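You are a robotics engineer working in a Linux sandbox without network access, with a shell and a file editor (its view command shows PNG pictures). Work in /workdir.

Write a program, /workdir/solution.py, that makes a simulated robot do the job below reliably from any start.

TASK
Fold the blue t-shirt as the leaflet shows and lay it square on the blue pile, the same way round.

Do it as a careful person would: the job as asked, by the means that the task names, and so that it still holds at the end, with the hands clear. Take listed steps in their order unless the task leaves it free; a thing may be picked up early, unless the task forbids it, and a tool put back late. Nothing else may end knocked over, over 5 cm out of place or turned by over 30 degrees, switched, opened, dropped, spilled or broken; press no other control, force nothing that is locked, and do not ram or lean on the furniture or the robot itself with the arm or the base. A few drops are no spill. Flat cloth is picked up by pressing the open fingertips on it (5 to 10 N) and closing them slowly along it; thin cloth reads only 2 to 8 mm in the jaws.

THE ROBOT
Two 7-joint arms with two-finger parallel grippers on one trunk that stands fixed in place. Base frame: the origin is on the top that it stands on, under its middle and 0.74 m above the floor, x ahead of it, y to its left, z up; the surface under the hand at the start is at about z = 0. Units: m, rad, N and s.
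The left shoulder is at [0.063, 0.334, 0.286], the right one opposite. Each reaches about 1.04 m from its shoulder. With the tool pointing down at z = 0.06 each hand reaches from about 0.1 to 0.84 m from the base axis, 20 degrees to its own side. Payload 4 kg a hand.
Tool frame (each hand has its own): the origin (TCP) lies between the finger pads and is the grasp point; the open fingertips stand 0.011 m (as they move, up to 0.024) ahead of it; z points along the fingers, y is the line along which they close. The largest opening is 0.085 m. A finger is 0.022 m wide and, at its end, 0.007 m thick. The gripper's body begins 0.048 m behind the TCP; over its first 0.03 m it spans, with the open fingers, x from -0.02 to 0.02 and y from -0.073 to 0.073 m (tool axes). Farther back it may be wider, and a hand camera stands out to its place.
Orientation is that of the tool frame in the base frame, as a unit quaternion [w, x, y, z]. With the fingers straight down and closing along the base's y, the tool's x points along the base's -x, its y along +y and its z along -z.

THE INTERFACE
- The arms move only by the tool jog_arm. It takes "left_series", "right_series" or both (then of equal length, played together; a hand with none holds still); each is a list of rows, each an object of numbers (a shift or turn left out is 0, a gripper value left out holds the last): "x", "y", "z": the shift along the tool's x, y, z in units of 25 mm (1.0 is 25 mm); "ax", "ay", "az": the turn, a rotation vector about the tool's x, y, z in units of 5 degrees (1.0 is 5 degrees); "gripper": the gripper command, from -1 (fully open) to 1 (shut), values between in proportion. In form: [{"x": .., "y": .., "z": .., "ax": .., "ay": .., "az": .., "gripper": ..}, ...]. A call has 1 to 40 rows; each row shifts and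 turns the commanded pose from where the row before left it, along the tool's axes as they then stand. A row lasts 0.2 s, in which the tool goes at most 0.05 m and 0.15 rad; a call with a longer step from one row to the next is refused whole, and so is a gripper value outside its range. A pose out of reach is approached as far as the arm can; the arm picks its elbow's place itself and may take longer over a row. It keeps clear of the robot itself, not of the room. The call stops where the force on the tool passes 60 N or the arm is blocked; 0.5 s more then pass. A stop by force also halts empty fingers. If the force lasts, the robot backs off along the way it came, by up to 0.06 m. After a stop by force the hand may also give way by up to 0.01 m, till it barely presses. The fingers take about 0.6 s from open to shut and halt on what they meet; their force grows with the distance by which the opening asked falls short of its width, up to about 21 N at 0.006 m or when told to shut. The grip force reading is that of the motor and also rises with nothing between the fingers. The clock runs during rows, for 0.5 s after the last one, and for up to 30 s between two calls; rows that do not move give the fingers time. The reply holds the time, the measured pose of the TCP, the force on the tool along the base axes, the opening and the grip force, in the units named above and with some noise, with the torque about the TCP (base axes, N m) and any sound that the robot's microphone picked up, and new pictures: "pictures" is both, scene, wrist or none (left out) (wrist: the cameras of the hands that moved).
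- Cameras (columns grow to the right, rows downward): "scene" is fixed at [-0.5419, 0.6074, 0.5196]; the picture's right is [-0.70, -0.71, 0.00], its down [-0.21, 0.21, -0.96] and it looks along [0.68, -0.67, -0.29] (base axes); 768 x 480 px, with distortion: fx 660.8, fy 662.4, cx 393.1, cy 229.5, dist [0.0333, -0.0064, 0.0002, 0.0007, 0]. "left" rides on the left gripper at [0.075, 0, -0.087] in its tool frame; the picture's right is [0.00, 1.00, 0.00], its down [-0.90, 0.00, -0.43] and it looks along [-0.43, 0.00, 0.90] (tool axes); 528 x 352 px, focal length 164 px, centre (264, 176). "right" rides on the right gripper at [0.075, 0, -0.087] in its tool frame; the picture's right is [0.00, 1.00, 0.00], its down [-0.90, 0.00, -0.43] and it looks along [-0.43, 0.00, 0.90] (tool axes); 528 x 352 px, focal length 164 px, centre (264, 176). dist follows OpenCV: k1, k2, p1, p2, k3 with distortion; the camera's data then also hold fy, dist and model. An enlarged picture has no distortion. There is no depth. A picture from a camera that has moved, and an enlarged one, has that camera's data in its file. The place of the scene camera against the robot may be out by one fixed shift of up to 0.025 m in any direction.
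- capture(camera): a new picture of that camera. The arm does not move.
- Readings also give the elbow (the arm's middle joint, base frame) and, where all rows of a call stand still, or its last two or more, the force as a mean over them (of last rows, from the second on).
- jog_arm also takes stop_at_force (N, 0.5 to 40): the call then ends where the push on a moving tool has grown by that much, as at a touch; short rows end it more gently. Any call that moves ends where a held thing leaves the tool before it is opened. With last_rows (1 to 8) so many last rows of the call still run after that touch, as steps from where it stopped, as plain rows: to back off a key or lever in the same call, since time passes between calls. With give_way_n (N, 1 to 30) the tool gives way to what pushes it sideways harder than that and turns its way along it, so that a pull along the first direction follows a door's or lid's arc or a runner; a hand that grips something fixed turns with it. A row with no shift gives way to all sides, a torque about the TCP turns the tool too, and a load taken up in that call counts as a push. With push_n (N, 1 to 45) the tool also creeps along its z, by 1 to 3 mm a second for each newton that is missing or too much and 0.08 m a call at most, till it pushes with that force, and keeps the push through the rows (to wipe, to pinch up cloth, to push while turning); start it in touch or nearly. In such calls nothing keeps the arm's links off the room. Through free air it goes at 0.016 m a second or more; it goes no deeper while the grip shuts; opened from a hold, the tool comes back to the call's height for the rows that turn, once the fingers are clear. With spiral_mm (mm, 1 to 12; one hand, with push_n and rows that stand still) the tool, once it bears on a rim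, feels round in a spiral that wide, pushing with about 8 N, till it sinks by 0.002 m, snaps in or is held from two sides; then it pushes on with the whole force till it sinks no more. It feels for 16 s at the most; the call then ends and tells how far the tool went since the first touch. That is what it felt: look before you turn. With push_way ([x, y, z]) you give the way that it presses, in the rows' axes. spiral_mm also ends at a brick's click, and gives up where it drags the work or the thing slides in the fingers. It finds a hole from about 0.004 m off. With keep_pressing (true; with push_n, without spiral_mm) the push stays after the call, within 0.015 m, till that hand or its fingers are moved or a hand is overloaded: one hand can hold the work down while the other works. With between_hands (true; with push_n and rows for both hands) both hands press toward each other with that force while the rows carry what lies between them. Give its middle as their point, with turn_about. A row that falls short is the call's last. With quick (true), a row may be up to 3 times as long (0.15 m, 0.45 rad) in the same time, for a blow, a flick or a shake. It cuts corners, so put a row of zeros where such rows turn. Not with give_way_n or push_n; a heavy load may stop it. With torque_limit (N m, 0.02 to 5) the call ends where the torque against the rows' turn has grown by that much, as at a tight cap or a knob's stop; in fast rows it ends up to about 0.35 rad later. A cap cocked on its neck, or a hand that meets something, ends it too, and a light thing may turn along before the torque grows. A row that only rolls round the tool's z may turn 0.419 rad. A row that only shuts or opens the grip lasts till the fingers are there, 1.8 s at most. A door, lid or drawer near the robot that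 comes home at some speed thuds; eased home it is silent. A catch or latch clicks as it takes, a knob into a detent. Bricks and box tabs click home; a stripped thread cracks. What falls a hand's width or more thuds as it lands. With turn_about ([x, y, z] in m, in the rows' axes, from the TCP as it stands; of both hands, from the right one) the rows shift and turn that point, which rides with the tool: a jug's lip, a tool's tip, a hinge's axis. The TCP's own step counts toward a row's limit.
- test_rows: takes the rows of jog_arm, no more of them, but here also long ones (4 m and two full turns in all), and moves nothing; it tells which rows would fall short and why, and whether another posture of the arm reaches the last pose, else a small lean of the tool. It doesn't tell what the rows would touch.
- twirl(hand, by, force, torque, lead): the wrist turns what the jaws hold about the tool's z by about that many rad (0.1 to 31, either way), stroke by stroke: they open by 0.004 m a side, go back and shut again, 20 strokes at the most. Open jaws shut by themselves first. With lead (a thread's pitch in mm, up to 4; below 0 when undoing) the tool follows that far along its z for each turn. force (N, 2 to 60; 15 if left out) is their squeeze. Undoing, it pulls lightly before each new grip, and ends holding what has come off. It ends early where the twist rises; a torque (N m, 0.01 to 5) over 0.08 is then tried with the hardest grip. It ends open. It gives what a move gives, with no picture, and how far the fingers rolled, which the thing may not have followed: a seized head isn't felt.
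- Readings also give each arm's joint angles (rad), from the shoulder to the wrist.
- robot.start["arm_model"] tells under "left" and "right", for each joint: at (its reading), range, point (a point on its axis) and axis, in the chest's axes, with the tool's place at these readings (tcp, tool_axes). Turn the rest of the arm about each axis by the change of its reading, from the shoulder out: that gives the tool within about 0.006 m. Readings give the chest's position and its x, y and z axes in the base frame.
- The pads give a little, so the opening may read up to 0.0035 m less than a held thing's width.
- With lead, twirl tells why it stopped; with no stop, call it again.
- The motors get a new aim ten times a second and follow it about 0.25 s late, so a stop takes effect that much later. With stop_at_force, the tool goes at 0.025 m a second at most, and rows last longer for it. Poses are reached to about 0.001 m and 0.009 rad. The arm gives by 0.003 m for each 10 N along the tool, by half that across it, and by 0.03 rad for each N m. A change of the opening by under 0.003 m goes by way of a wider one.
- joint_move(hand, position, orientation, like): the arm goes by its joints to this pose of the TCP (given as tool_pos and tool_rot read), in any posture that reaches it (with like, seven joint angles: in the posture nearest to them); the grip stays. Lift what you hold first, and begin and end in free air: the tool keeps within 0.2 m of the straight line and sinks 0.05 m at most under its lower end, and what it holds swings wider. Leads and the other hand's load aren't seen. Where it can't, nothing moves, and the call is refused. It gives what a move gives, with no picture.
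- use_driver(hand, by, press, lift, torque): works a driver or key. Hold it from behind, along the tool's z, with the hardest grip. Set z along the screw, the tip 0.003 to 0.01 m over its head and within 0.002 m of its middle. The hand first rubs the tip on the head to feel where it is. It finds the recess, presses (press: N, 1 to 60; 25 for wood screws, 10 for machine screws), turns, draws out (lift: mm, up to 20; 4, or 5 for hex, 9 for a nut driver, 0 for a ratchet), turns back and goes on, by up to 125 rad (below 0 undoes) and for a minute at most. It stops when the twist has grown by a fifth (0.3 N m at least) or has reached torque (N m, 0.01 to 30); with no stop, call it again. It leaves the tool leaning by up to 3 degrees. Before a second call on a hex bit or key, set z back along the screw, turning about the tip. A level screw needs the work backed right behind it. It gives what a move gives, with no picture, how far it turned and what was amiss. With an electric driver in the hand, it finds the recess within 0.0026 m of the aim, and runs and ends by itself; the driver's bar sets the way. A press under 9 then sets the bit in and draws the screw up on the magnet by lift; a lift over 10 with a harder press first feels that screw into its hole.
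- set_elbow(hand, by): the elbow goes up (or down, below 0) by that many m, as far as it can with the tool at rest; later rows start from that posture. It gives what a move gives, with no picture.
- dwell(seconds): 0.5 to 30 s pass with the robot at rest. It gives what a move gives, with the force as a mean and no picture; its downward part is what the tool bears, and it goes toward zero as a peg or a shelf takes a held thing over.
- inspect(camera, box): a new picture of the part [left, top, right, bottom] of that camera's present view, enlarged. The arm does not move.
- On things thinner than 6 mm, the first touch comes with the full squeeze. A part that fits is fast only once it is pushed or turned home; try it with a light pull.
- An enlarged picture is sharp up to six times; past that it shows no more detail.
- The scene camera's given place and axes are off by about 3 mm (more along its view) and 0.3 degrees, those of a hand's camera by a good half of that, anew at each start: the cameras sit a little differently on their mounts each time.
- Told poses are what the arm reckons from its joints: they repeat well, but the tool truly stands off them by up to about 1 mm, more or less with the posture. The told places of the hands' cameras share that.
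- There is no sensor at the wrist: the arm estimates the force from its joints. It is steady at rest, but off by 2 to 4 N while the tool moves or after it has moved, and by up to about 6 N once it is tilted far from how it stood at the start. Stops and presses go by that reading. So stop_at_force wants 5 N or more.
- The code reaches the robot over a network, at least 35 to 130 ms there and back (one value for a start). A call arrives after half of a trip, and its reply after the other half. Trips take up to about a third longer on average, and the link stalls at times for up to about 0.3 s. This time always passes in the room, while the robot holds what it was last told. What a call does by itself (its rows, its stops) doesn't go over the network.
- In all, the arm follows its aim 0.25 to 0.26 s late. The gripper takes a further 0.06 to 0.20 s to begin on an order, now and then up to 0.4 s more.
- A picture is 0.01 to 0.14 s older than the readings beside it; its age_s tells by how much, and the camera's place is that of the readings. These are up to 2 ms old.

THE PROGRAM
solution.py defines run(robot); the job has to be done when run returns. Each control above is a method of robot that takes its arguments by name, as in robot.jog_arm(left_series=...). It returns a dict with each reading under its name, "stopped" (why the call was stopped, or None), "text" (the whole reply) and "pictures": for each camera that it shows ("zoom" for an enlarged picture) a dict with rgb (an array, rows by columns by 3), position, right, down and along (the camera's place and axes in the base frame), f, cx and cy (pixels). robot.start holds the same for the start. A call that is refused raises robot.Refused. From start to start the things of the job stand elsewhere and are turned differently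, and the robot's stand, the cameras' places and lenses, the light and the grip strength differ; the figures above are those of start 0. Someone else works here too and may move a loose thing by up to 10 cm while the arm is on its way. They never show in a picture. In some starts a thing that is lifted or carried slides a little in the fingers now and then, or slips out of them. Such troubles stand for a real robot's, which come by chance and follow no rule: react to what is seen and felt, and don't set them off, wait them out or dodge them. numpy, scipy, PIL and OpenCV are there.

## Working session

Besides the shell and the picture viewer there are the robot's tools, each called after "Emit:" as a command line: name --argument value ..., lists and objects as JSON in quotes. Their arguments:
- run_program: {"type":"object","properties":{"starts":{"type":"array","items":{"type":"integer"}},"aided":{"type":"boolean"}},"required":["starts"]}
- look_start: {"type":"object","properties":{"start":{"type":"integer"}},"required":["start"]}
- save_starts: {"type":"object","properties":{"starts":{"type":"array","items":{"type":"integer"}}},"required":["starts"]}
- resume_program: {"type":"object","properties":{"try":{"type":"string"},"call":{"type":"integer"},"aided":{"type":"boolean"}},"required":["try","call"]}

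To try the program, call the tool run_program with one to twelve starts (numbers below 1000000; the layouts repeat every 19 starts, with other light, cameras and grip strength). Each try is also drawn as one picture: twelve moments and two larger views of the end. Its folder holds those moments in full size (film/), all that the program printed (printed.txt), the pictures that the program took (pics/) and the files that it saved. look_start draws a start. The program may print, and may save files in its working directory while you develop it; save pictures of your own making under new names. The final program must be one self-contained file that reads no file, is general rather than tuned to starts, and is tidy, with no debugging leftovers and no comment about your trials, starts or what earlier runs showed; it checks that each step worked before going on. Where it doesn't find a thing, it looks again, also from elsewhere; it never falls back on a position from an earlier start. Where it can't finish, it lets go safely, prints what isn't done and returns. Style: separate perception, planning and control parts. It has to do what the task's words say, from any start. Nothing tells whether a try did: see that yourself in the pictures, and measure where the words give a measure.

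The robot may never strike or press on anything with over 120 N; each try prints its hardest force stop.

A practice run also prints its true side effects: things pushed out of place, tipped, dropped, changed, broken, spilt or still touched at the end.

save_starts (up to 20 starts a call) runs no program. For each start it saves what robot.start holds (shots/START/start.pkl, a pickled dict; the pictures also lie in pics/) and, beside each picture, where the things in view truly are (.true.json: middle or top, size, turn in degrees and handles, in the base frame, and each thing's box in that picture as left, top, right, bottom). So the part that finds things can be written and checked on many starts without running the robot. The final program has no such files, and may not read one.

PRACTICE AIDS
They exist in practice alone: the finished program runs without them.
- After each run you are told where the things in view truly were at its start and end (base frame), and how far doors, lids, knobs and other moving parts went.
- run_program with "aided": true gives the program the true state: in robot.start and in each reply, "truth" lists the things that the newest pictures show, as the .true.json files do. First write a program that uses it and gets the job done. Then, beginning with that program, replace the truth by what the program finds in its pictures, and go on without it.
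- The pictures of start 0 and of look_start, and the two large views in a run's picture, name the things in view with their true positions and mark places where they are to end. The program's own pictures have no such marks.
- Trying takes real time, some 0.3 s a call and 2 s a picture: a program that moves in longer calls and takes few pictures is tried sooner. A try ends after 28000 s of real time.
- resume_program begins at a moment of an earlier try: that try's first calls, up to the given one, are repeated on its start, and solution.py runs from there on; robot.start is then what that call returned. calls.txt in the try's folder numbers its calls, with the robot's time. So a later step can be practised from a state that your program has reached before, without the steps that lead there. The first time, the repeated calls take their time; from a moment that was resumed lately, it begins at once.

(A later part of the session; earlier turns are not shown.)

```bash
cd /workdir && cat src/e_control.py && cat src/d_strokes.py
```

```text
# ======================================================================================================================
# Control
# ======================================================================================================================

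WIDEST = .085
ROW_TIME, ROW_SHIFT, ROW_TURN = .2, .025, 5 * DEG


class Trouble(Exception):
    """A step did not work as it should."""


class Missed(Trouble):
    """The hands did not get hold of the cloth, which lies as it was."""


def tip_ahead(gap):
    """How far the fingertips stand ahead of the TCP; they swing back on their links as they open."""
    return TIP - .05715 * (.9947 - math.sqrt(1 - (gap / .1143 - .103) ** 2))


class Body:
    """The robot's arms, fingers and cameras."""

    def __init__(self, robot):
        self.robot, self.reading = robot, robot.start
        self.arms = {hand: Arm(robot.start['arm_model'][hand], robot.start['chest position'], robot.start['chest axes'])
                     for hand in HANDS}
        self.room = Room()
        self.aims = {hand: self.pose(hand) for hand in HANDS}
        self.gaps = {hand: self.gap(hand) for hand in HANDS}
        self.mounts = {hand: self.mount(hand, robot.start['pictures'][hand]) for hand in HANDS}

    def pose(self, hand):
        quaternion = np.roll(self.reading[hand + '_tool_rot'], -1)
        return np.array(self.reading[hand + '_tool_pos']), Rotation.from_quat(quaternion).as_matrix()

    def gap(self, hand):
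        return self.reading[hand + '_finger_gap']

    def postures(self):
        return {hand: np.array(self.reading[hand + '_joint angles']) for hand in HANDS}

    def picture(self, hand, box=None):
        reply = self.robot.capture(camera=hand) if box is None else self.robot.inspect(camera=hand, box=box)
        return next(iter(reply['pictures'].values()))

    def close_up(self, hand, point, reach):
        """An enlarged picture of what lies within about `reach` of a point."""
        mount, (position, rotation) = self.mounts[hand], self.pose(hand)
        camera = dict(mount, **{name: rotation @ mount[name] for name in ('right', 'down', 'along')},
                      position=position + rotation @ mount['position'])
        pixels = project(camera, point + reach * raised(heading(np.arange(12) * 30 * DEG), 0.))
        whole = np.array(mount['rgb'].shape[1::-1])
        size = whole * min((np.ptp(pixels, axis=0) / whole).max(), 1)
        corner = np.clip((pixels.min(0) + pixels.max(0) - size) / 2, 0, whole - size)
        return self.picture(hand, np.r_[corner, corner + size].astype(int).tolist())

    def mount(self, hand, picture):
        """A picture's camera data in the axes of its hand."""
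        position, rotation = self.pose(hand)
        return dict(picture, **{name: picture[name] @ rotation for name in ('right', 'down', 'along')},
                    position=(picture['position'] - position) @ rotation)

    def play(self, paths, speed=.15, gaps=None, **options):
        """Moves the hands together through lists of poses; on the way their fingers go to `gaps`."""
        rows = {hand: [] for hand in paths}
        for poses in zip(*paths.values()):
            legs = [(position - self.aims[hand][0], Rotation.from_matrix(self.aims[hand][1].T @ rotation).as_rotvec())
                    for hand, (position, rotation) in zip(paths, poses)]
            count = max(math.ceil(max(length(shift) / (speed * ROW_TIME), length(spin) / .14, 1)) for shift, spin in legs)
            for hand, pose, (shift, spin) in zip(paths, poses, legs):
                for k in range(count):
                    axes = self.aims[hand][1] @ turn(spin * k / count)
                    row = np.r_[shift @ axes / ROW_SHIFT, spin / ROW_TURN] / count
                    rows[hand].append(dict(zip(('x', 'y', 'z', 'ax', 'ay', 'az'), row.tolist())))
                self.aims[hand] = pose
        for hand, gap in (gaps or {}).items():
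            for row, opening in zip(rows[hand], np.linspace(self.gaps[hand], gap, len(rows[hand]) + 1)[1:]):
                row['gripper'] = float(np.clip(1 - 2 * opening / WIDEST, -1, 1))
            self.gaps[hand] = gap
        for first in range(0, max(map(len, rows.values())), 40):
            self.reading = self.robot.jog_arm(**{hand + '_series': rows[hand][first:first + 40] for hand in rows}, **options)
            short = max(length(self.pose(hand)[0] - self.aims[hand][0]) for hand in rows)
            if self.reading['stopped']:
                break
        if self.reading['stopped'] or short > .02:
            self.aims.update({hand: self.pose(hand) for hand in rows})
            raise Trouble(self.reading['stopped'] or 'a hand fell short of its way')

    def set_fingers(self, gaps):
        self.play({hand: [self.aims[hand]] for hand in gaps}, gaps=gaps)

    def swing(self, hand, posture):
        """Takes an arm to a posture by its joints. Where the robot will not start so near to itself, it is jogged clear."""
        position, rotation = self.arms[hand].pose(posture)
        for tries_left in (3, 2, 1, 0):
            try:
                self.reading = self.robot.joint_move(hand=hand, position=position.tolist(), like=posture.tolist(),
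                                                     orientation=np.roll(Rotation.from_matrix(rotation).as_quat(), 1).tolist())
                break
            except self.robot.Refused as refusal:
                if not tries_left:
                    raise Trouble(f'the {hand} arm cannot get there: {refusal}') from refusal
                self.play({hand: [self.arms[hand].pose(q) for q in np.linspace(self.postures()[hand], posture, 20)[1:7]]})
        self.aims[hand] = self.pose(hand)
        if self.reading['stopped']:
            raise Trouble(self.reading['stopped'])

    def travel(self, goals):
        """Takes the empty hands to postures, one after the other. If need be, one of them first gives way."""
        resting = self.reaching(REST)
        orders = [[(hand, goals[hand]) for hand in order] for order in itertools.permutations(goals)]
        detours = [[(order[-1][0], resting[order[-1][0]])] + order for order in orders]
        for choices in (orders, detours):
            if routes := [legs for legs in map(self.legs, choices) if legs is not None]:
                log('travel', [hand for hand, _ in min(routes, key=len)])  #D
                for hand, posture in min(routes, key=len):
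                    self.swing(hand, posture)
                return
        raise Trouble('the arms have no free way')

    def legs(self, moves):
        postures, legs = self.postures(), []
        for hand, goal in moves:
            apart = length(self.arms[hand].spheres(goal) - self.arms[hand].spheres(postures[hand]))
            if (apart - STRAY).max() > .01:
                route = find_route(self.arms, self.room, hand, postures, goal)
                if route is None:
                    return None
                legs += [(hand, posture) for posture in route]
                postures[hand] = goal
        return legs

    def reaching(self, poses):
        return {hand: self.arms[hand].posture(position[None], rotation[None], np.zeros(1))[0]
                for hand, (position, rotation) in poses.items()}

    def rest(self):
        self.travel(self.reaching(REST))
        if min(self.gaps.values()) < .08:
            self.set_fingers(dict.fromkeys(HANDS, WIDEST))


# ======================================================================================================================
# Planning: strokes
# ======================================================================================================================

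APPROACH = .115
MARGIN = .02
SAFE_STRAIN = .75
STAY = 1.


@dataclass
class Pinch:
    """A hold on an edge of the cloth. One finger pins it, `bite` inside the edge; the other sweeps in from `clear` outside.

    `thickness` is that of the pressed cloth and `floor` the height of what it lies on. `run` is the way along the edge that
    ends up pointing to the other hand.
    """
    edge: np.ndarray
    inward: np.ndarray
    bite: float = .022
    clear: float = .006
    thickness: float = .002
    floor: float = 0.
    run: np.ndarray = None

    @property
    def gap(self):
        return self.bite + self.clear

    @property
    def held(self):
        """The place of the cloth that ends up at the shut fingertips."""
        return self.edge + self.inward * self.bite

    @property
    def point(self):
        return self.held - self.inward * self.gap / 2 * (1 - STAY)

    @property
    def height(self):
        return self.floor + .7 * self.thickness

    @property
    def lean(self):
        """The lean of the wrist that sets the outer finger on the floor while the inner one is on the cloth."""
        return -self.inward * self.thickness / (self.gap + FINGER_THICKNESS)


@dataclass
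class Track:
    """The way of one hand's shut fingertips, with the hand's turn since the pinch and the lean of its wrist."""
    tips: np.ndarray
    turned: np.ndarray
    lean: np.ndarray


class Stroke:
    """One move of the cloth with one hand or both, from the pinches to the release.

    `tracks` gives the ideal tracks for a batch of settings. `starts` are settings to begin the search from, and `scales`
    tell how far a setting may stray for one unit of cost. `play` tells the same, in degrees, for the hand at the pinch, on
    the way and at the release: its yaw, its lean along the fingers' width and its lean along their closing line. The fingers
    let go by `opening` and go on by `parting` as they draw back.
    """
    pinches = ()
    starts = np.zeros((1, 0))
    scales = np.zeros(0)
    play = ((8, 10, 1.5), (8, 15, 20), (6, 12, 10))
    phases = ()
    speed = .15
    opening = .05
    parting = 0.

    def tracks(self, settings):
        raise NotImplementedError

    def faults(self, settings, tracks, room):
        """What speaks against the settings for the cloth's sake."""
        return np.zeros((len(settings), 0))


@dataclass
class Plan:
    """For each hand: its pinch, its first posture and its poses. These run from over the pinch to clear of the cloth."""
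    stroke: Stroke
    settings: np.ndarray
    pinches: dict
    postures: dict
    poses: dict
    cost: float
    strain: float
    mode: np.ndarray
    freedom: np.ndarray

    @property
    def safe(self):
        return self.strain < SAFE_STRAIN


class Planner:
    """Bends a stroke's ideal tracks as little as it can till both arms can follow them freely."""
    PER_HAND = 10
    # For each round of the search: how many options stay in it, and how hard strains count.
    ROUNDS = ((24, .7), (16, .7), (12, .7), (10, 1.5), (8, 1.5), (6, 1.5), (6, 3), (5, 3), (4, 3), (4, 6), (3, 6), (2, 6), (2, 6), (1, 6))

    def __init__(self, arms, room):
        self.arms, self.room, self.stiffness = arms, room, 1.

    def plan(self, stroke, begun=None):
        """Tries both ways to share the pinches and both sides for each camera, and refines the most promising.

        With the plan `begun`, the hands keep the hold that they took in it.
        """
        options = list(itertools.product(stroke.starts, [begun.mode] if begun else itertools.product((0, 1), repeat=3)))
        starts, modes = np.array([start for start, _ in options]), np.array([mode for _, mode in options])
        x = np.zeros((len(modes), 2 * self.PER_HAND + len(stroke.scales)))
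        free = np.ones(x.shape[1])
        if begun:
            x += begun.freedom
            free[:4] = free[self.PER_HAND:self.PER_HAND + 4] = 0
        self.stiffness = self.ROUNDS[0][1]
        costs = (self.judge(stroke, starts, modes, x)[0] ** 2).sum(1)
        for staying, self.stiffness in self.ROUNDS:
            best = np.argsort(costs)[:staying]
            starts, modes, x = starts[best], modes[best], x[best]
            x, costs = self.improve(stroke, starts, modes, x, free)
        best = [np.argmin(costs)]
        _, strain, settings, poses, postures = self.judge(stroke, starts[best], modes[best], x[best])
        return Plan(stroke, settings[0], dict(zip(HANDS[::1 - 2 * modes[best[0], 0]], stroke.pinches)),
                    {hand: postures[hand][0] for hand in HANDS},
                    {hand: list(zip(poses[hand][0][0], poses[hand][1][0])) for hand in HANDS},
                    costs.min(), strain.max(), modes[best[0]], x[best[0]])

    def improve(self, stroke, starts, modes, x, free):
        """One Levenberg-Marquardt step for every option."""
        def residuals(trials):
            repeats = trials.shape[1]
            found = self.judge(stroke, starts.repeat(repeats, 0), modes.repeat(repeats, 0), trials.reshape(-1, size))[0]
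            return found.reshape(len(x), repeats, -1)

        size, nudge = x.shape[1], .02
        found = residuals(x[:, None] + nudge * np.eye(size + 1, size, -1))
        slopes = np.clip((found[:, 1:] - found[:, :1]) / nudge, -200, 200) * free[:, None]
        normal, gradient = slopes @ slopes.swapaxes(1, 2), slopes @ found[:, 0, :, None]
        steps = [np.zeros_like(x)]
        for damping, share in ((0, 1), (0, .5), (0, .15), (5, 1), (40, 1), (400, 1), (4000, 1)):
            step = -np.linalg.solve(normal + np.diag(damping + 1 - free), gradient)[..., 0]
            steps.append(share * step / np.maximum(np.abs(step).max(1, keepdims=True) / 1.5, 1))
        trials = x[:, None] + np.stack(steps, 1)
        costs = (residuals(trials) ** 2).sum(2)
        return trials[np.arange(len(x)), costs.argmin(1)], costs.min(1)

    def judge(self, stroke, starts, modes, x):
        """Residuals of a batch of candidates. A strain of 1 stands for a touch or a joint at its stop."""
        settings = starts + x[:, 2 * self.PER_HAND:] * stroke.scales
        tracks = stroke.tracks(settings)
        poses, firsts = {}, {}
        for k, hand in enumerate(HANDS):
            own = x[:, k * self.PER_HAND:(k + 1) * self.PER_HAND]
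            idle, role = np.divmod(modes[:, 0] ^ k, len(tracks))
            position, rotation = poses[hand] = self.hand_poses(stroke, tracks, role, modes[:, 1 + k], own[:, 1:])
            position[idle > 0], rotation[idle > 0] = REST[hand]
            firsts[hand] = self.arms[hand].posture(position[:, 0], rotation[:, 0], .6 * own[:, 0])
        postures, strains = self.follow(firsts, poses)
        crossed = np.maximum(poses['right'][0][:, [0, -1], 1] - poses['left'][0][:, [0, -1], 1], 0) / .1
        residuals = np.hstack([x, self.stiffness * strains.reshape(len(x), -1), crossed,
                               stroke.faults(settings, tracks, self.room)])
        return residuals, strains, settings, poses, postures

    def follow(self, firsts, poses):
        """The postures in which the arms follow batches of poses, and the strains on the way."""
        postures, centres, strains = {}, {}, []
        for hand in HANDS:
            arm, (position, rotation) = self.arms[hand], poses[hand]
            aim, q = arm.within_reach(position, rotation), [firsts[hand]]
            for t in range(1, aim.shape[1]):
                nearer = (q[-1] + arm.step(q[-1], aim[:, t], rotation[:, t])) / 2
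                for _ in range(2):
                    nearer = arm.step(nearer, aim[:, t], rotation[:, t])
                q.append(nearer)
            q = postures[hand] = np.stack(q, 1)
            centres[hand] = arm.spheres(q)
            strains += [*(1 - self.room.gaps(centres[hand]) / MARGIN), (arm.stretch(position, rotation) - .982) / .02,
                        *np.moveaxis(1 - arm.room_in_joints(q) / JOINT_MARGINS, -1, 0)]
        strains.append(1 - between(centres['left'], centres['right']) / MARGIN)
        return postures, np.maximum(np.stack(strains, 1), 0)

    def is_free(self, postures, paths):
        """Whether the hands can go from these postures through these lists of poses; a hand without one stays."""
        count, poses = max(map(len, paths.values())), {}
        for hand in HANDS:
            now = self.arms[hand].pose(postures[hand])
            poses[hand] = [np.array(part)[None] for part in zip(now, *paths.get(hand, [now] * count))]
        strains = self.follow({hand: postures[hand][None] for hand in HANDS}, poses)[1]
        return bool(np.all(strains <= np.maximum(strains[..., :1] + .1, 1.1)))

    @staticmethod
    def hand_poses(stroke, tracks, role, camera_side, freedom):
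        """TCP positions and rotations of the hand that takes the pinch numbered `role`."""
        def own(name, *shape):
            both = [np.broadcast_to(getattr(track, name), (len(role), len(stroke.phases)) + shape) for track in tracks]
            return np.stack(both)[role, np.arange(len(role))]

        blend = np.maximum(1 - np.abs(np.array(stroke.phases)[:, None] - np.arange(3)), 0)
        knots = freedom.reshape(-1, 3, 3) * np.array(stroke.play) * DEG
        knots[:, 1:, 0] += knots[:, :1, 0]
        extra = blend @ knots
        first = np.array([bearing(pinch.inward) for pinch in stroke.pinches])[role] + math.pi * (camera_side - .5)
        yaw = first[:, None] + own('turned') + extra[..., 0]
        side = heading(yaw)
        lean = own('lean', 2) + blend[:, :1] * np.array([pinch.lean for pinch in stroke.pinches])[role, None]
        rotation = tool_frame(yaw, lean + extra[..., 1:2] * side + extra[..., 2:] * left_of(side))
        corner = FINGER_WIDTH / 2 * np.abs(rotation[..., 2, :1])
        position = own('tips', 3) - TIP * rotation[..., 2] + UP * corner
        over = position[:, :1] - APPROACH * rotation[:, :1, :, 2]
        off = position[:, -1:] - .04 * rotation[:, -1:, :, 2] + raised(stroke.parting * unit(np.diff(own('tips', 3)[:, -2:, :2], axis=1)), 0.)
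        rotation = rotation[:, [0, *range(len(stroke.phases)), -1, -1]]
        return np.concatenate([over, position, off, off - .06 * rotation[:, -1:, :, 2] + .01 * UP], 1), rotation


class Fold(Stroke):
    """Carries an edge over a crease. `crease` has its first axis pointing the way that the edge goes."""

    def __init__(self, pinches, crease, lean, landing, pull):
        self.pinches = pinches
        share = np.linspace(0, 1, 9)
        self.phases = 2 * share
        self.ideal = []
        middle = np.mean([crease.local(pinch.point)[1] for pinch in pinches])
        for pinch in pinches:
            start, side = crease.local(pinch.point)
            radius = -crease.local(pinch.held)[0]
            ahead = -radius * np.cos(math.pi * share) + (start + radius) * np.maximum(1 - 4 * share, 0)
            arch = np.sin(math.pi * share)
            height = pinch.height + (landing - pinch.height) * share + min(radius + .006, .78 * radius + .018) * arch
            side = side + np.sign(side - middle) * pull * np.minimum(4 * share, 1)
            self.ideal.append(Track(raised(crease.world(np.stack([ahead, side], -1)), height), 0 * share,
                                    lean * share[:, None] * crease.along))

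    def tracks(self, settings):
        return self.ideal


class Drag(Stroke):
    """Draws the cloth along by an edge, as from the frame `source` to the frame `target`."""
    speed = .08
    opening = .04
    parting = .015

    def __init__(self, pinches, source, target):
        self.pinches, self.phases = pinches, np.linspace(0, 2, 5)
        share = np.array([0, .1, .5, .8, 1])
        self.ideal = []
        for pinch in pinches:
            way = target.world(source.local(pinch.held)) - pinch.point
            tips = raised(pinch.point + share[:, None] * way, pinch.height + .008 * np.sign(share))
            self.ideal.append(Track(tips, share * wrap(target.angle - source.angle), -40 * DEG * share[:, None] * pinch.inward))

    def tracks(self, settings):
        return self.ideal


class Lay(Stroke):
    """Lifts the cloth by two pinches till it hangs free, and draws it down flat with the hands going ahead of it.

    The settings are where the middle between the hands ends, how far the line between them turns, the way of the hands (1 to
    the left of the line from the first pinch to the second, -1 to its right), the detour that they make in carrying, how far
    the cloth slides once it has touched down, and how far each wrist leans ahead at the end.
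    """
    RISE, CARRY, SINK = 4, 8, 7
    play = ((10, 10, 2), (20, 25, 30), (12, 18, 2))
    speed = .22
    parting = .02
    drop, floor, slide, lean, landing = SHIRT_LENGTH, 0., .08, 25 * DEG, .012
    widest = None
    footprint = None

    def __init__(self, pinches, span, end, ways, scales):
        self.pinches, self.span = pinches, span
        self.goal = end
        self.line = bearing(pinches[1].point - pinches[0].point if span else left_of(pinches[0].inward))
        starts = [[0, 0, wrap(end.angle - way * math.pi / 2 - self.line) + round_trip, way, 0, 0, self.slide, self.lean, self.lean]
                  for way in ways for round_trip in (0, -2 * math.pi, 2 * math.pi)]
        self.starts = np.array([start for start in starts if abs(start[2]) < 240 * DEG])
        self.scales = np.r_[scales, 0, .12, .12, .025, .3, .3]
        self.phases = np.r_[np.linspace(0, 1, self.RISE + 1), np.ones(self.CARRY), np.linspace(1, 2, self.SINK + 1)[1:]]

    def end(self, settings):
        return Frame(self.goal.world(settings[..., None, :2]), (self.line + settings[..., 2] + settings[..., 3] * math.pi / 2)[..., None])

    def tracks(self, settings):
        def ramp(before, count):
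            return np.clip((np.arange(len(self.phases)) - before) / count, 0, 1)

        def sinking(*values):
            return np.interp(sink, (0, 1 / self.SINK, 1 - 1 / self.SINK, 1), values)

        rise, carry, sink = ramp(0, self.RISE), ramp(self.RISE - 1, self.CARRY), ramp(self.RISE + self.CARRY, self.SINK)
        first, second = self.pinches[0].point, self.pinches[-1].point
        end = self.end(settings)
        behind = sinking(self.drop + .02, self.drop - .045, .04, 0) + settings[:, 6:7] * sinking(1, 1, 0, 0)
        height = self.floor + sinking(self.drop + .02, self.drop - .03, self.landing + .008, self.landing)
        height = self.pinches[0].height * (1 - rise) + height * rise
        middle = (first + second) / 2 * (1 - carry[:, None]) + (end.origin - behind[..., None] * end.along) * carry[:, None]
        middle = middle + settings[:, None, 4:6] * np.sin(math.pi * carry)[:, None]
        turned = settings[:, 2:3] * carry
        spread = ramp(self.RISE + self.CARRY - 1, 1) if self.widest else rise
        span = length(second - first) * (1 - spread) + self.span * spread * sinking(1, 1, 1, .97)
        ahead = heading(self.line + turned + settings[:, 3:4] * math.pi / 2)
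        tracks = []
        for pinch, sign, lean in zip(self.pinches, (-1, 1), settings.T[7:, :, None]):
            twist = 0 if pinch.run is None else wrap(bearing(sign * (first - second)) - bearing(pinch.run))
            trailing = np.maximum(-lean, 0) * sink
            tips = raised(middle + sign * span[:, None] / 2 * heading(self.line + turned) - .02 * trailing[..., None] * ahead,
                          height + .035 * trailing)
            tracks.append(Track(tips, turned + twist * rise, (15 * DEG * (rise - sink) + lean * sink)[..., None] * ahead))
        return tracks

    def faults(self, settings, tracks, room):
        """The cloth has to hang clear of everything and to come down on free table."""
        carried = slice(self.RISE, self.RISE + self.CARRY + 1)
        first, second = tracks[0].tips[:, carried], tracks[-1].tips[:, carried]
        hanging = np.concatenate([first + share * (second - first) - self.drop * UP for share in (0, .5, 1)], 1)
        faults = [(.02 - room.distances(hanging).min(0)) / .04]
        if self.footprint is not None:
            faults.append((.015 - room.distances(raised(self.end(settings).world(self.footprint), .02)).min(0)) / .015)
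        return np.maximum(np.hstack(faults), 0)


class Shake(Lay):
    """Lays crumpled cloth out near `place` by two of its tips; the hands find by feel how far apart they can go."""
    play = ((25, 14, 4), (35, 25, 35), (25, 20, 2))
    drop, landing, widest = .41, .02, .45

    def __init__(self, tips, place):
        pinches = [Pinch(*tip, bite=.028, thickness=.003) for tip in tips]
        span = max(length(tips[0][0] - tips[1][0]), .3)
        self.footprint = np.array([(-back * self.drop, side * (span + back * .12)) for back in np.linspace(0, 1, 6)
                                   for side in np.linspace(-.5, .5, 5)])
        super().__init__(pinches, span, Frame(place.world((self.drop, 0)), place.angle), (1, -1), (.04, .04, .3))


HEM_ANGLE = 0.


class HemLay(Lay):
    """Lays the shirt face down on `place` by the corners of its hem, or only somewhere near if it need not be `exact`."""
    drop = SHIRT_LENGTH - .01

    def __init__(self, frame, corners, face_up, place, edge=None, exact=True):
        pinches = []
        for side, corner in zip((-1, 1), corners):
            inward = heading(frame.angle - side * HEM_ANGLE)
            spot = corner + .016 * (frame.along - side * frame.across)
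            pinches.append(Pinch(edge(spot, -inward) if edge else spot - .016 * inward, inward, run=-side * frame.across))
        self.widest = 1.07 * (HEM_WIDTH - .034)
        if not exact:
            self.footprint = (.02, 0) - SHIRT_SPOTS
        super().__init__(pinches, self.widest, Frame(place.world((.02, 0)), place.angle + math.pi), (-1 if face_up else 1,),
                         (.006, .006, .03) if exact else (.04, .04, .3))


class TurnOver(Lay):
    """Lays the folded shirt on the pile by its crease. A wrist that cannot get ahead of its fingers there trails behind."""
    slide, lean, opening = .03, 35 * DEG, .04

    def __init__(self, packet, pile, edge=None):
        frame, half = packet.frame, packet.size[0] / 2
        pinches = [Pinch(edge(spot, -frame.along) if edge else spot, frame.along, BITE, .008, .003)
                   for spot in frame.world([(-half, -PAIR), (-half, PAIR)])]
        self.drop, self.floor = 2 * half - BITE + .005, pile.top
        end = Frame(pile.frame.world((BITE - half - .008, 0)), pile.frame.angle + math.pi)
        super().__init__(pinches, 2 * PAIR * 1.03, end, (-1,), (.02, .003, .015))
        ways = [(0, 1, 1)] + [(short, *leans) for short in (0, -.04) for leans in ((-1.2, 1), (1, -1.2))]
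        self.starts = np.array([(short, *start[1:7], *self.lean * np.array(leans)) for start in self.starts for short, *leans in ways])

    def faults(self, settings, tracks, room):
        return np.hstack([super().faults(settings, tracks, room), 5 * np.tanh(settings[:, :1] / .015), 4 * np.minimum(settings[:, 7:], 0)])


def roomiest_place(room, angle):
    """The frame, turned by `angle`, in which the spread shirt and the hands that fold it have the most room."""
    x, y = np.meshgrid(np.arange(.1, .45, .01), np.arange(-.25, .25, .01))
    frames = Frame(np.stack([x.ravel(), y.ravel()], -1)[:, None] - SHIRT_LENGTH / 2 * heading(angle), angle)
    pinches = frames.world([(s, sign * w) for sign in (-1, 1) for s, w in ((.02, .14), (.31, .19), (.41, .07), (0, .07))])
    cloth = np.maximum(.02 - room.distances(raised(frames.world(SHIRT_SPOTS), .02)).min(0), 0)
    cloth /= np.where(np.abs(SHIRT_SPOTS[:, 1]) > .18, .025, .01)
    hands = np.maximum(.1 - room.distances(raised(pinches, .1)).min(0), 0) / .04
    columns = np.array([start[:2] for start, _, _ in TRUNK[-4::2]])
    cramped = np.maximum(.27 - length(pinches[:, :, None] - columns).min(-1), 0) / .06
    costs = (np.hstack([cloth, hands, cramped]) ** 2).sum(1)
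    return Frame(frames.origin[costs.argmin(), 0], angle), costs.min()


# ======================================================================================================================
# Planning: the leaflet's steps as strokes
# ======================================================================================================================

HEM_SHORT = .012
PAIR = .06
BITE = .025
SLEEVE_SPOT = .085


def side_fold(frame, long, side, edge=None):
    """Folds in the side toward `side` of the frame's second axis. `edge` finds the cloth's edge; without it, it is ideal."""
    outward = side * frame.across
    spots = frame.world([(.025, side * .15), (long - SLEEVE_SPOT, side * .17)])
    pinches = [Pinch(edge(spot, outward) if edge else spot, -outward) for spot in spots]
    return Fold(pinches, Frame(frame.world((0, side * HALF_WIDTH)), bearing(-outward)), 25 * DEG, .012, .004)


def hem_fold(frame, long, edge=None):
    spots = frame.world([(0, -.068), (0, .068)])
    pinches = [Pinch(edge(spot, -frame.along) if edge else spot, frame.along, thickness=.003) for spot in spots]
    return Fold(pinches, Frame(frame.world(((long - HEM_SHORT) / 2, 0)), frame.angle), 35 * DEG, .022, .004)


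def choose_place(planner):
    """Where to spread the shirt so that all of its folds and the way to the pile suit the arms."""
    room, places = planner.room, []
    around = room.pile.frame.angle + math.pi
    options = sorted((roomiest_place(room, around + turned) for turned in np.arange(-40, 141, 10) * DEG), key=lambda o: o[1])
    for place, cost in options[:7]:
        packet = Pile(Frame(place.world((SHIRT_LENGTH - room.pile.size[0] / 2, 0)), place.angle), room.pile.size, 0.)
        for stroke in (side_fold(place, SHIRT_LENGTH, -1), side_fold(place, SHIRT_LENGTH, 1), hem_fold(place, SHIRT_LENGTH),
                       TurnOver(packet, room.pile), HemLay(place, place.world([(0, -.15), (0, .15)]), False, place)):
            if places and cost > min(places)[0]:
                break
            plan = planner.plan(stroke)
            cost += plan.cost + 30 * plan.strain
        places.append((cost, len(places), place))
        log('place', round(place.angle / DEG), place.world((.216, 0)), cost)  #D
    return min(places)[2]
```

```bash
cd /workdir && cat src/b1_room.py src/b2_shirt.py
```

```text
# ======================================================================================================================
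# Perception: pictures and the room
# ======================================================================================================================

# The blue figures on the leaflet's card: from where to where up the card, and from where to where to its left.
LEAFLET_FIGURES = ((.146, .231, .12, .176), (.2, .226, .106, .192), (.146, .231, .03, .067), (.189, .231, -.07, -.034),
                   (.172, .231, -.17, -.134))
SUN_RADIUS = .022


def project(picture, points):
    offset = np.asarray(points, float) - picture['position']
    depth = np.maximum(offset @ picture['along'], 1e-4)
    return np.stack([picture['cx'] + picture['f'] * (offset @ picture['right']) / depth,
                     picture['cy'] + picture['f'] * (offset @ picture['down']) / depth], -1)


def sample(picture, layer, points):
    """A layer of a picture, read at a 2-D array of points of the room; zero outside the picture."""
    pixels = np.clip(project(picture, points) - .5, -9, 9999).astype(np.float32)
    return cv2.remap(layer, pixels[..., 0], pixels[..., 1], cv2.INTER_LINEAR)


def colour_layers(picture):
    """How blue and how bright each pixel is against the table's white, and a layer of ones."""
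    rgb = cv2.GaussianBlur(picture['rgb'].astype(np.float32), (0, 0), .6)
    palest = rgb.min(-1)
    white = np.median(rgb[palest >= np.percentile(palest, 85)], axis=0)
    rgb *= np.clip(white.mean() / white, .85, 1.18)
    red, blue = rgb[..., 0], rgb[..., 2]
    return np.dstack([(blue - red) / (blue + red + 12), rgb.mean(-1) / white.mean(), np.ones_like(red)])


class TopView:
    """A picture laid flat on a level plane, as a square of half width `reach` round `centre`."""

    def __init__(self, picture, centre, reach, height=.004, step=.0015):
        self.picture, self.height, self.step = picture, height, step
        self.corner = np.asarray(centre, float) - reach
        count = int(2 * reach / step) + 1
        self.points = self.corner + step * np.stack(np.indices((count, count)), -1)
        self.blue, self.light, seen = cv2.split(sample(picture, colour_layers(picture), raised(self.points, height)))
        self.yellow = self.blue < -.33
        self.cloth = (self.blue > .17) & (self.light > .06)
        self.seen = seen > .999
        self.known = self.seen & ~ndimage.binary_dilation(~self.cloth & (self.light < .36), iterations=2)

    def read(self, layer, points):
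        cells = np.moveaxis((np.asarray(points)[..., :2] - self.corner) / self.step, -1, 0)
        return ndimage.map_coordinates(layer.astype(np.float32), cells, order=1)

    def rings(self, mask, least_area):
        """The counter-clockwise outlines of a mask's patches."""
        found = cv2.findContours(mask.astype(np.uint8), cv2.RETR_EXTERNAL, cv2.CHAIN_APPROX_NONE)[0]
        rings = [self.corner + self.step * ring[:, 0, ::-1] for ring in found]
        return [ring if area(ring) > 0 else ring[::-1] for ring in rings if abs(area(ring)) > least_area]

    def inside(self, ring):
        cells = np.round((ring - self.corner) / self.step).astype(np.int32)[:, ::-1]
        return cv2.fillPoly(np.zeros(self.cloth.shape, np.uint8), [cells], 1) > 0

    def garments(self):
        return self.rings(ndimage.binary_closing(self.cloth | self.yellow, iterations=2), .008)

    def find_print(self, region):
        """The share of the printed sun that shows in a region, and the frame at the sun that points to the collar."""
        labels, count = ndimage.label(ndimage.binary_opening(self.yellow & region, iterations=2))
        if not count:
            return 0., None
        yellow = self.points[labels == 1 + np.argmax(np.bincount(labels.ravel())[1:])]
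        sun, showing = yellow.mean(0), len(yellow) * self.step ** 2 / (math.pi * SUN_RADIUS ** 2)
        letters = self.points[ndimage.binary_erosion(region, iterations=3) & (self.blue < .25)]
        letters = letters[np.abs(length(letters - sun) - .062) < .023]
        if len(letters) * self.step ** 2 < 1e-4:
            return showing, None
        frame = Frame(sun, bearing(sun - letters.mean(0)))
        row = frame.local(letters)
        row = row[np.abs(row[:, 0] - np.median(row[:, 0])) < .018]
        if np.ptp(row[:, 1]) > .07:
            frame.angle -= np.polyfit(row[:, 1], row[:, 0], 1)[0]
        return showing, frame


@dataclass
class Pile:
    """Folded shirts: the frame's first axis points to the collar, and the size is along its axes."""
    frame: Frame
    size: np.ndarray
    top: float
    sun: np.ndarray = None


def box_round(ring, angle):
    """The frame and size of the smallest rectangle round an outline, with its first axis nearest to `angle`."""
    turned = cv2.minAreaRect(ring.astype(np.float32))[2] * DEG
    frame = Frame(np.zeros(2), angle + wrap(turned - angle, math.pi / 2))
    local = frame.local(ring)
    return Frame(frame.world((local.max(0) + local.min(0)) / 2), frame.angle), np.ptp(local, axis=0)


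def find_pile(picture, top=.06):
    """The most rectangular blue patch with a whole sun on it, taken to lie at the height `top`."""
    view = TopView(picture, picture['position'][:2], .6, top)
    piles = []
    for ring in view.garments():
        showing, printed = view.find_print(view.inside(ring))
        if not printed or not .5 < showing < 1.6:
            continue
        frame, size = box_round(ring, printed.angle)
        if size.min() > .15 and size.max() < .32 and area(ring) > .8 * size.prod():
            piles.append((area(ring) / size.prod(), Pile(frame, size, top, printed.origin)))
    return max(piles, key=lambda pile: pile[0])[1] if piles else None


def pile_height(sightings):
    """The height at which the rays to the pile's sun meet, from pairs of a picture and the pile found in it."""
    eyes = np.array([picture['position'] for picture, _ in sightings])
    rays = unit(np.array([raised(pile.sun, pile.top) for _, pile in sightings]) - eyes)
    across = np.eye(3) - rays[:, :, None] * rays[:, None]
    return np.linalg.solve(across.sum(0), (across @ eyes[..., None]).sum(0))[2, 0]


def find_leaflet(pictures):
    """The frame at the middle of the leaflet's front edge, facing its back, that best explains the blue figures."""
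    up, side = (grid.ravel() for grid in np.meshgrid(np.arange(.13, .255, .0125), np.arange(-.195, .21, .0125)))
    figure = np.any([(up > a) & (up < b) & (side > c) & (side < d) for a, b, c, d in LEAFLET_FIGURES], axis=0)
    card = np.stack([up * math.sin(LEAFLET_LEAN), side], -1)
    layers = []
    for picture in pictures:
        blue, light, _ = cv2.split(colour_layers(picture))
        layers.append(np.dstack([blue > .17, (np.abs(blue) < .17) & (light > .45)]).astype(np.float32))

    def scores(poses, every):
        frames = Frame(poses[:, None, :2], poses[:, 2:])
        points, inked = raised(frames.world(card[::every]), up[::every] * math.cos(LEAFLET_LEAN)), figure[::every]
        total = 0
        for picture, layer in zip(pictures, layers):
            blue, white = np.moveaxis(sample(picture, layer, points), -1, 0)
            total += (blue - white)[:, inked].mean(1) - 2 * blue[:, ~inked].mean(1)
        return total

    poses = np.array(list(itertools.product(np.arange(.15, .85, .02), np.arange(-.8, .6, .02), np.arange(-80, 81, 8) * DEG)))
    poses = poses[np.argsort(np.concatenate([scores(part, 5) for part in np.array_split(poses, 20)]))[-40:]]
    random = np.random.default_rng(0)
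    for spread in (.012, .008, .005, .003, .002):
        poses = np.vstack([poses, poses.repeat(12, 0) + random.normal(0, spread, (12 * len(poses), 3)) * (1, 1, 5)])
        found = scores(poses, 1)
        poses = poses[np.argsort(found)[-30:]]
    log('leaflet', poses[-1], found.max())  #D
    return Frame(poses[-1, :2], poses[-1, 2]) if found.max() > .8 else None


def find_walls(pictures, leaflet):
    """The table's edges behind the leaflet and past its far end, each as an outward normal and an offset."""
    points, slopes = [], []
    for picture in pictures:
        view = TopView(picture, (.3, -.2), .9, 0., .004)
        shade = np.log(ndimage.gaussian_filter(view.light, .8) + .02)
        slope = np.stack(np.gradient(shade), -1)
        plain = ndimage.binary_erosion(view.known & ~view.cloth, iterations=3) & (length(slope) > .008)
        eye, cells = leaflet.local(picture['position']), leaflet.local(view.points)
        share = cells[..., 0] / (cells[..., 0] - eye[0] + picture['position'][2] * math.tan(LEAFLET_LEAN))
        on_card = np.abs(cells[..., 1] + share * (eye[1] - cells[..., 1])) < LEAFLET_SIZE[1] / 2 + .015
        plain &= ~(on_card & (np.abs(share * picture['position'][2] / LEAFLET_SIZE[2] - .5) < .58))
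        points.append(view.points[plain])
        slopes.append(slope[plain] / np.maximum(length(slope[plain]), .025)[:, None])
    points, slopes = np.vstack(points), np.vstack(slopes)
    feet = leaflet.world([(back, side * LEAFLET_SIZE[1] / 2) for back in (0, LEAFLET_SIZE[0]) for side in (-1, 1)])

    def strongest_edge(angles):
        edges = []
        for normal in heading(angles):
            weights = np.maximum(np.abs(slopes @ normal) - 2 * np.abs(slopes @ left_of(normal)), 0)
            nearest = (feet @ normal).max() - .03
            votes, marks = np.histogram(points @ normal, np.arange(nearest, nearest + .3, .004), weights=weights)
            votes = ndimage.gaussian_filter1d(votes, 1.5)
            edges.append((votes.max(), normal, marks[votes.argmax()]))
        log('wall', *max(edges, key=lambda edge: edge[0]))  #D
        return max(edges, key=lambda edge: edge[0])[1:]

    back = strongest_edge(leaflet.angle + np.arange(-30, 30, .5) * DEG)
    far_end = np.sign(leaflet.origin @ left_of(back[0])) * math.pi / 2
    return [back, strongest_edge(bearing(back[0]) + far_end + np.zeros(1))]


# ======================================================================================================================
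# Perception: the shirt
# ======================================================================================================================

OUTLINE_STEP = .003


class Cloth:
    """The shirt's outline in a top view."""

    def __init__(self, view, ring):
        self.view = view
        self.outline = resampled(ndimage.gaussian_filter1d(ring, 1.5, axis=0, mode='wrap'), OUTLINE_STEP)
        self.inward = left_of(unit(np.roll(self.outline, -3, 0) - np.roll(self.outline, 3, 0)))
        self.mask = view.inside(ring)
        self.middle = view.points[self.mask].mean(0)
        self.area = area(self.outline)
        self.sun_showing, self.print = view.find_print(self.mask)
        self.tree = cKDTree(self.outline)

    def edge(self, point, outward, width=.022, reach=.08):
        """The point of the line through `point` at which a finger coming in against `outward` first meets the cloth."""
        ahead, side = Frame(point, bearing(outward)).local(self.outline).T
        ahead = ahead[(np.abs(side) < width / 2) & (np.abs(ahead) < reach) & (self.inward @ outward < .3)]
        return point + outward * (ahead.max() if len(ahead) else 0.)

    def outermost(self, angle):
        return self.outline[np.argmax(self.outline @ heading(angle))]

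    def tips(self):
        """The outline's outermost points, each with the way from it into the cloth."""
        tips = []
        for tip in map(self.outermost, np.arange(0, 360, 10) * DEG):
            if all(length(tip - other) > .02 for other, _ in tips):
                near = self.view.points[self.mask & (length(self.view.points - tip) < .035)]
                inward = unit(near.mean(0) - tip)
                around = self.outline[length(self.outline - tip) < .02]
                tips.append((around[np.argmin(around @ inward)], inward))
        return tips


def shadow_of(view, corners):
    """The cells of a top view that a convex body with these corners hides."""
    eye = view.picture['position']
    flat = eye[:2] + (corners[:, :2] - eye[:2]) * ((eye[2] - view.height) / np.maximum(eye[2] - corners[:, 2], .02))[:, None]
    return view.inside(cv2.convexHull(flat.astype(np.float32))[:, 0])


def find_cloth(picture, room):
    """The largest blue patch on the table that is neither the pile nor the leaflet."""
    view = TopView(picture, (.25, -.05), .5)
    square = np.array(list(itertools.product((-.5, .5), repeat=2)))
    pile = room.pile.frame.world(square * (room.pile.size + .02))
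    view.cloth &= ~shadow_of(view, np.vstack([raised(pile, 0.), raised(pile, room.pile.top)]))
    up, side = (square * (.14, LEAFLET_SIZE[1]) + (.19, 0)).T
    figures = raised(room.leaflet.world(np.stack([up * math.sin(LEAFLET_LEAN), side], -1)), up * math.cos(LEAFLET_LEAN))
    view.cloth &= ~shadow_of(view, figures)
    rings = view.garments()
    return Cloth(view, max(rings, key=area)) if rings else None


def shirt_outline(left=1., right=1.):
    """Points and inward normals of the shirt's outline without the sleeves, its sides folded in to the given half widths."""
    ring = resampled(np.clip(resampled(SHIRT, .002), (0, -right), (1, left)), .01)
    inward = left_of(unit(np.roll(ring, -1, 0) - np.roll(ring, 1, 0)))
    body = (np.abs(ring[:, 1]) < .115) | (ring[:, 0] < .21)
    return ring[body], inward[body]


def fit_shirt(cloth, model, guesses=None):
    """The frame that lays a model outline on the cloth's outline, and how far each of its points stays off."""
    points, normals = model
    if guesses is None:
        guesses = [Frame(cloth.middle - SHIRT_LENGTH / 2 * heading(angle), angle) for angle in np.arange(0, 360, 20) * DEG]
    tree = cKDTree(np.hstack([cloth.outline, .02 * cloth.inward]))
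    fits = []
    for frame in guesses:
        for tolerance in np.geomspace(.04, .008, 14):
            placed, facing = frame.world(points), frame.world(normals) - frame.origin
            misses, nearest = tree.query(np.hstack([placed, .02 * facing]))
            weights = 1 / (1 + (misses / tolerance) ** 2)
            slopes = np.column_stack([facing, (left_of(placed - frame.origin) * facing).sum(1)]) * weights[:, None]
            change = np.linalg.lstsq(slopes, ((cloth.outline[nearest] - placed) * facing).sum(1) * weights, rcond=None)[0]
            frame = Frame(frame.origin + change[:2], frame.angle + change[2])
        fits.append((np.minimum(misses, .025).mean(), frame, cloth.tree.query(frame.world(points))[0]))
    return min(fits, key=lambda fit: fit[0])[1:]


@dataclass
class Shirt:
    """A shirt that lies more or less open. Its frame is at the middle of the hem and points to the middle of the collar."""
    cloth: Cloth
    frame: Frame
    length: float
    collar_width: float
    misses: np.ndarray

    @property
    def face_up(self):
        return self.cloth.sun_showing > .1

    def hem_corner(self, side):
        return self.cloth.outermost(self.frame.angle + math.pi - side * 38 * DEG)


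def find_shirt(cloth, folded=(), guess=None):
    """Fits the shirt's shape to the cloth, with the sides `folded` taken to be folded in."""
    if cloth.print:
        guess = Frame(cloth.print.world((NECK_TO_SUN - SHIRT_LENGTH, 0)), cloth.print.angle)
    elif guess:
        guess = Frame(cloth.middle - SHIRT_LENGTH / 2 * guess.along, guess.angle)
    frame, misses = fit_shirt(cloth, shirt_outline(*(HALF_WIDTH if side in folded else 1. for side in (1, -1))), guess and [guess])
    peaks = np.array([cloth.outermost(frame.angle + side * 19 * DEG) for side in (1, -1)])
    neck = peaks.mean(0) - frame.origin
    if abs(neck @ frame.across) < .03:
        frame.angle = bearing(neck)
    hem = np.mean([cloth.edge(frame.world((0, w)), -frame.along, .006, .03) for w in (-.07, .07)], 0)
    frame.origin = hem
    return Shirt(cloth, frame, frame.local(peaks.mean(0))[0], length(peaks[0] - peaks[1]), misses)


def edge_shift(picture, cloth, edge, inward):
    """How far further in the cloth's edge lies, seen from close by; None if the cloth no longer lies as it did."""
    view = TopView(picture, edge, .06, step=.001)
    agreement = ((cloth.view.read(cloth.mask, view.points) > .5) == (view.cloth | view.yellow))[view.known].mean()
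    depth, side = np.moveaxis(Frame(edge, bearing(inward)).local(view.points), -1, 0)
    met = depth[ndimage.binary_opening(view.cloth, iterations=2) & (np.abs(side) < .011) & (np.abs(depth) < .03)]
    log('hover agree', agreement, met.min() if len(met) else None)  #D
    if agreement < .75 or not len(met):
        return None
    return float(np.clip(met.min(), -.012, .012))
```

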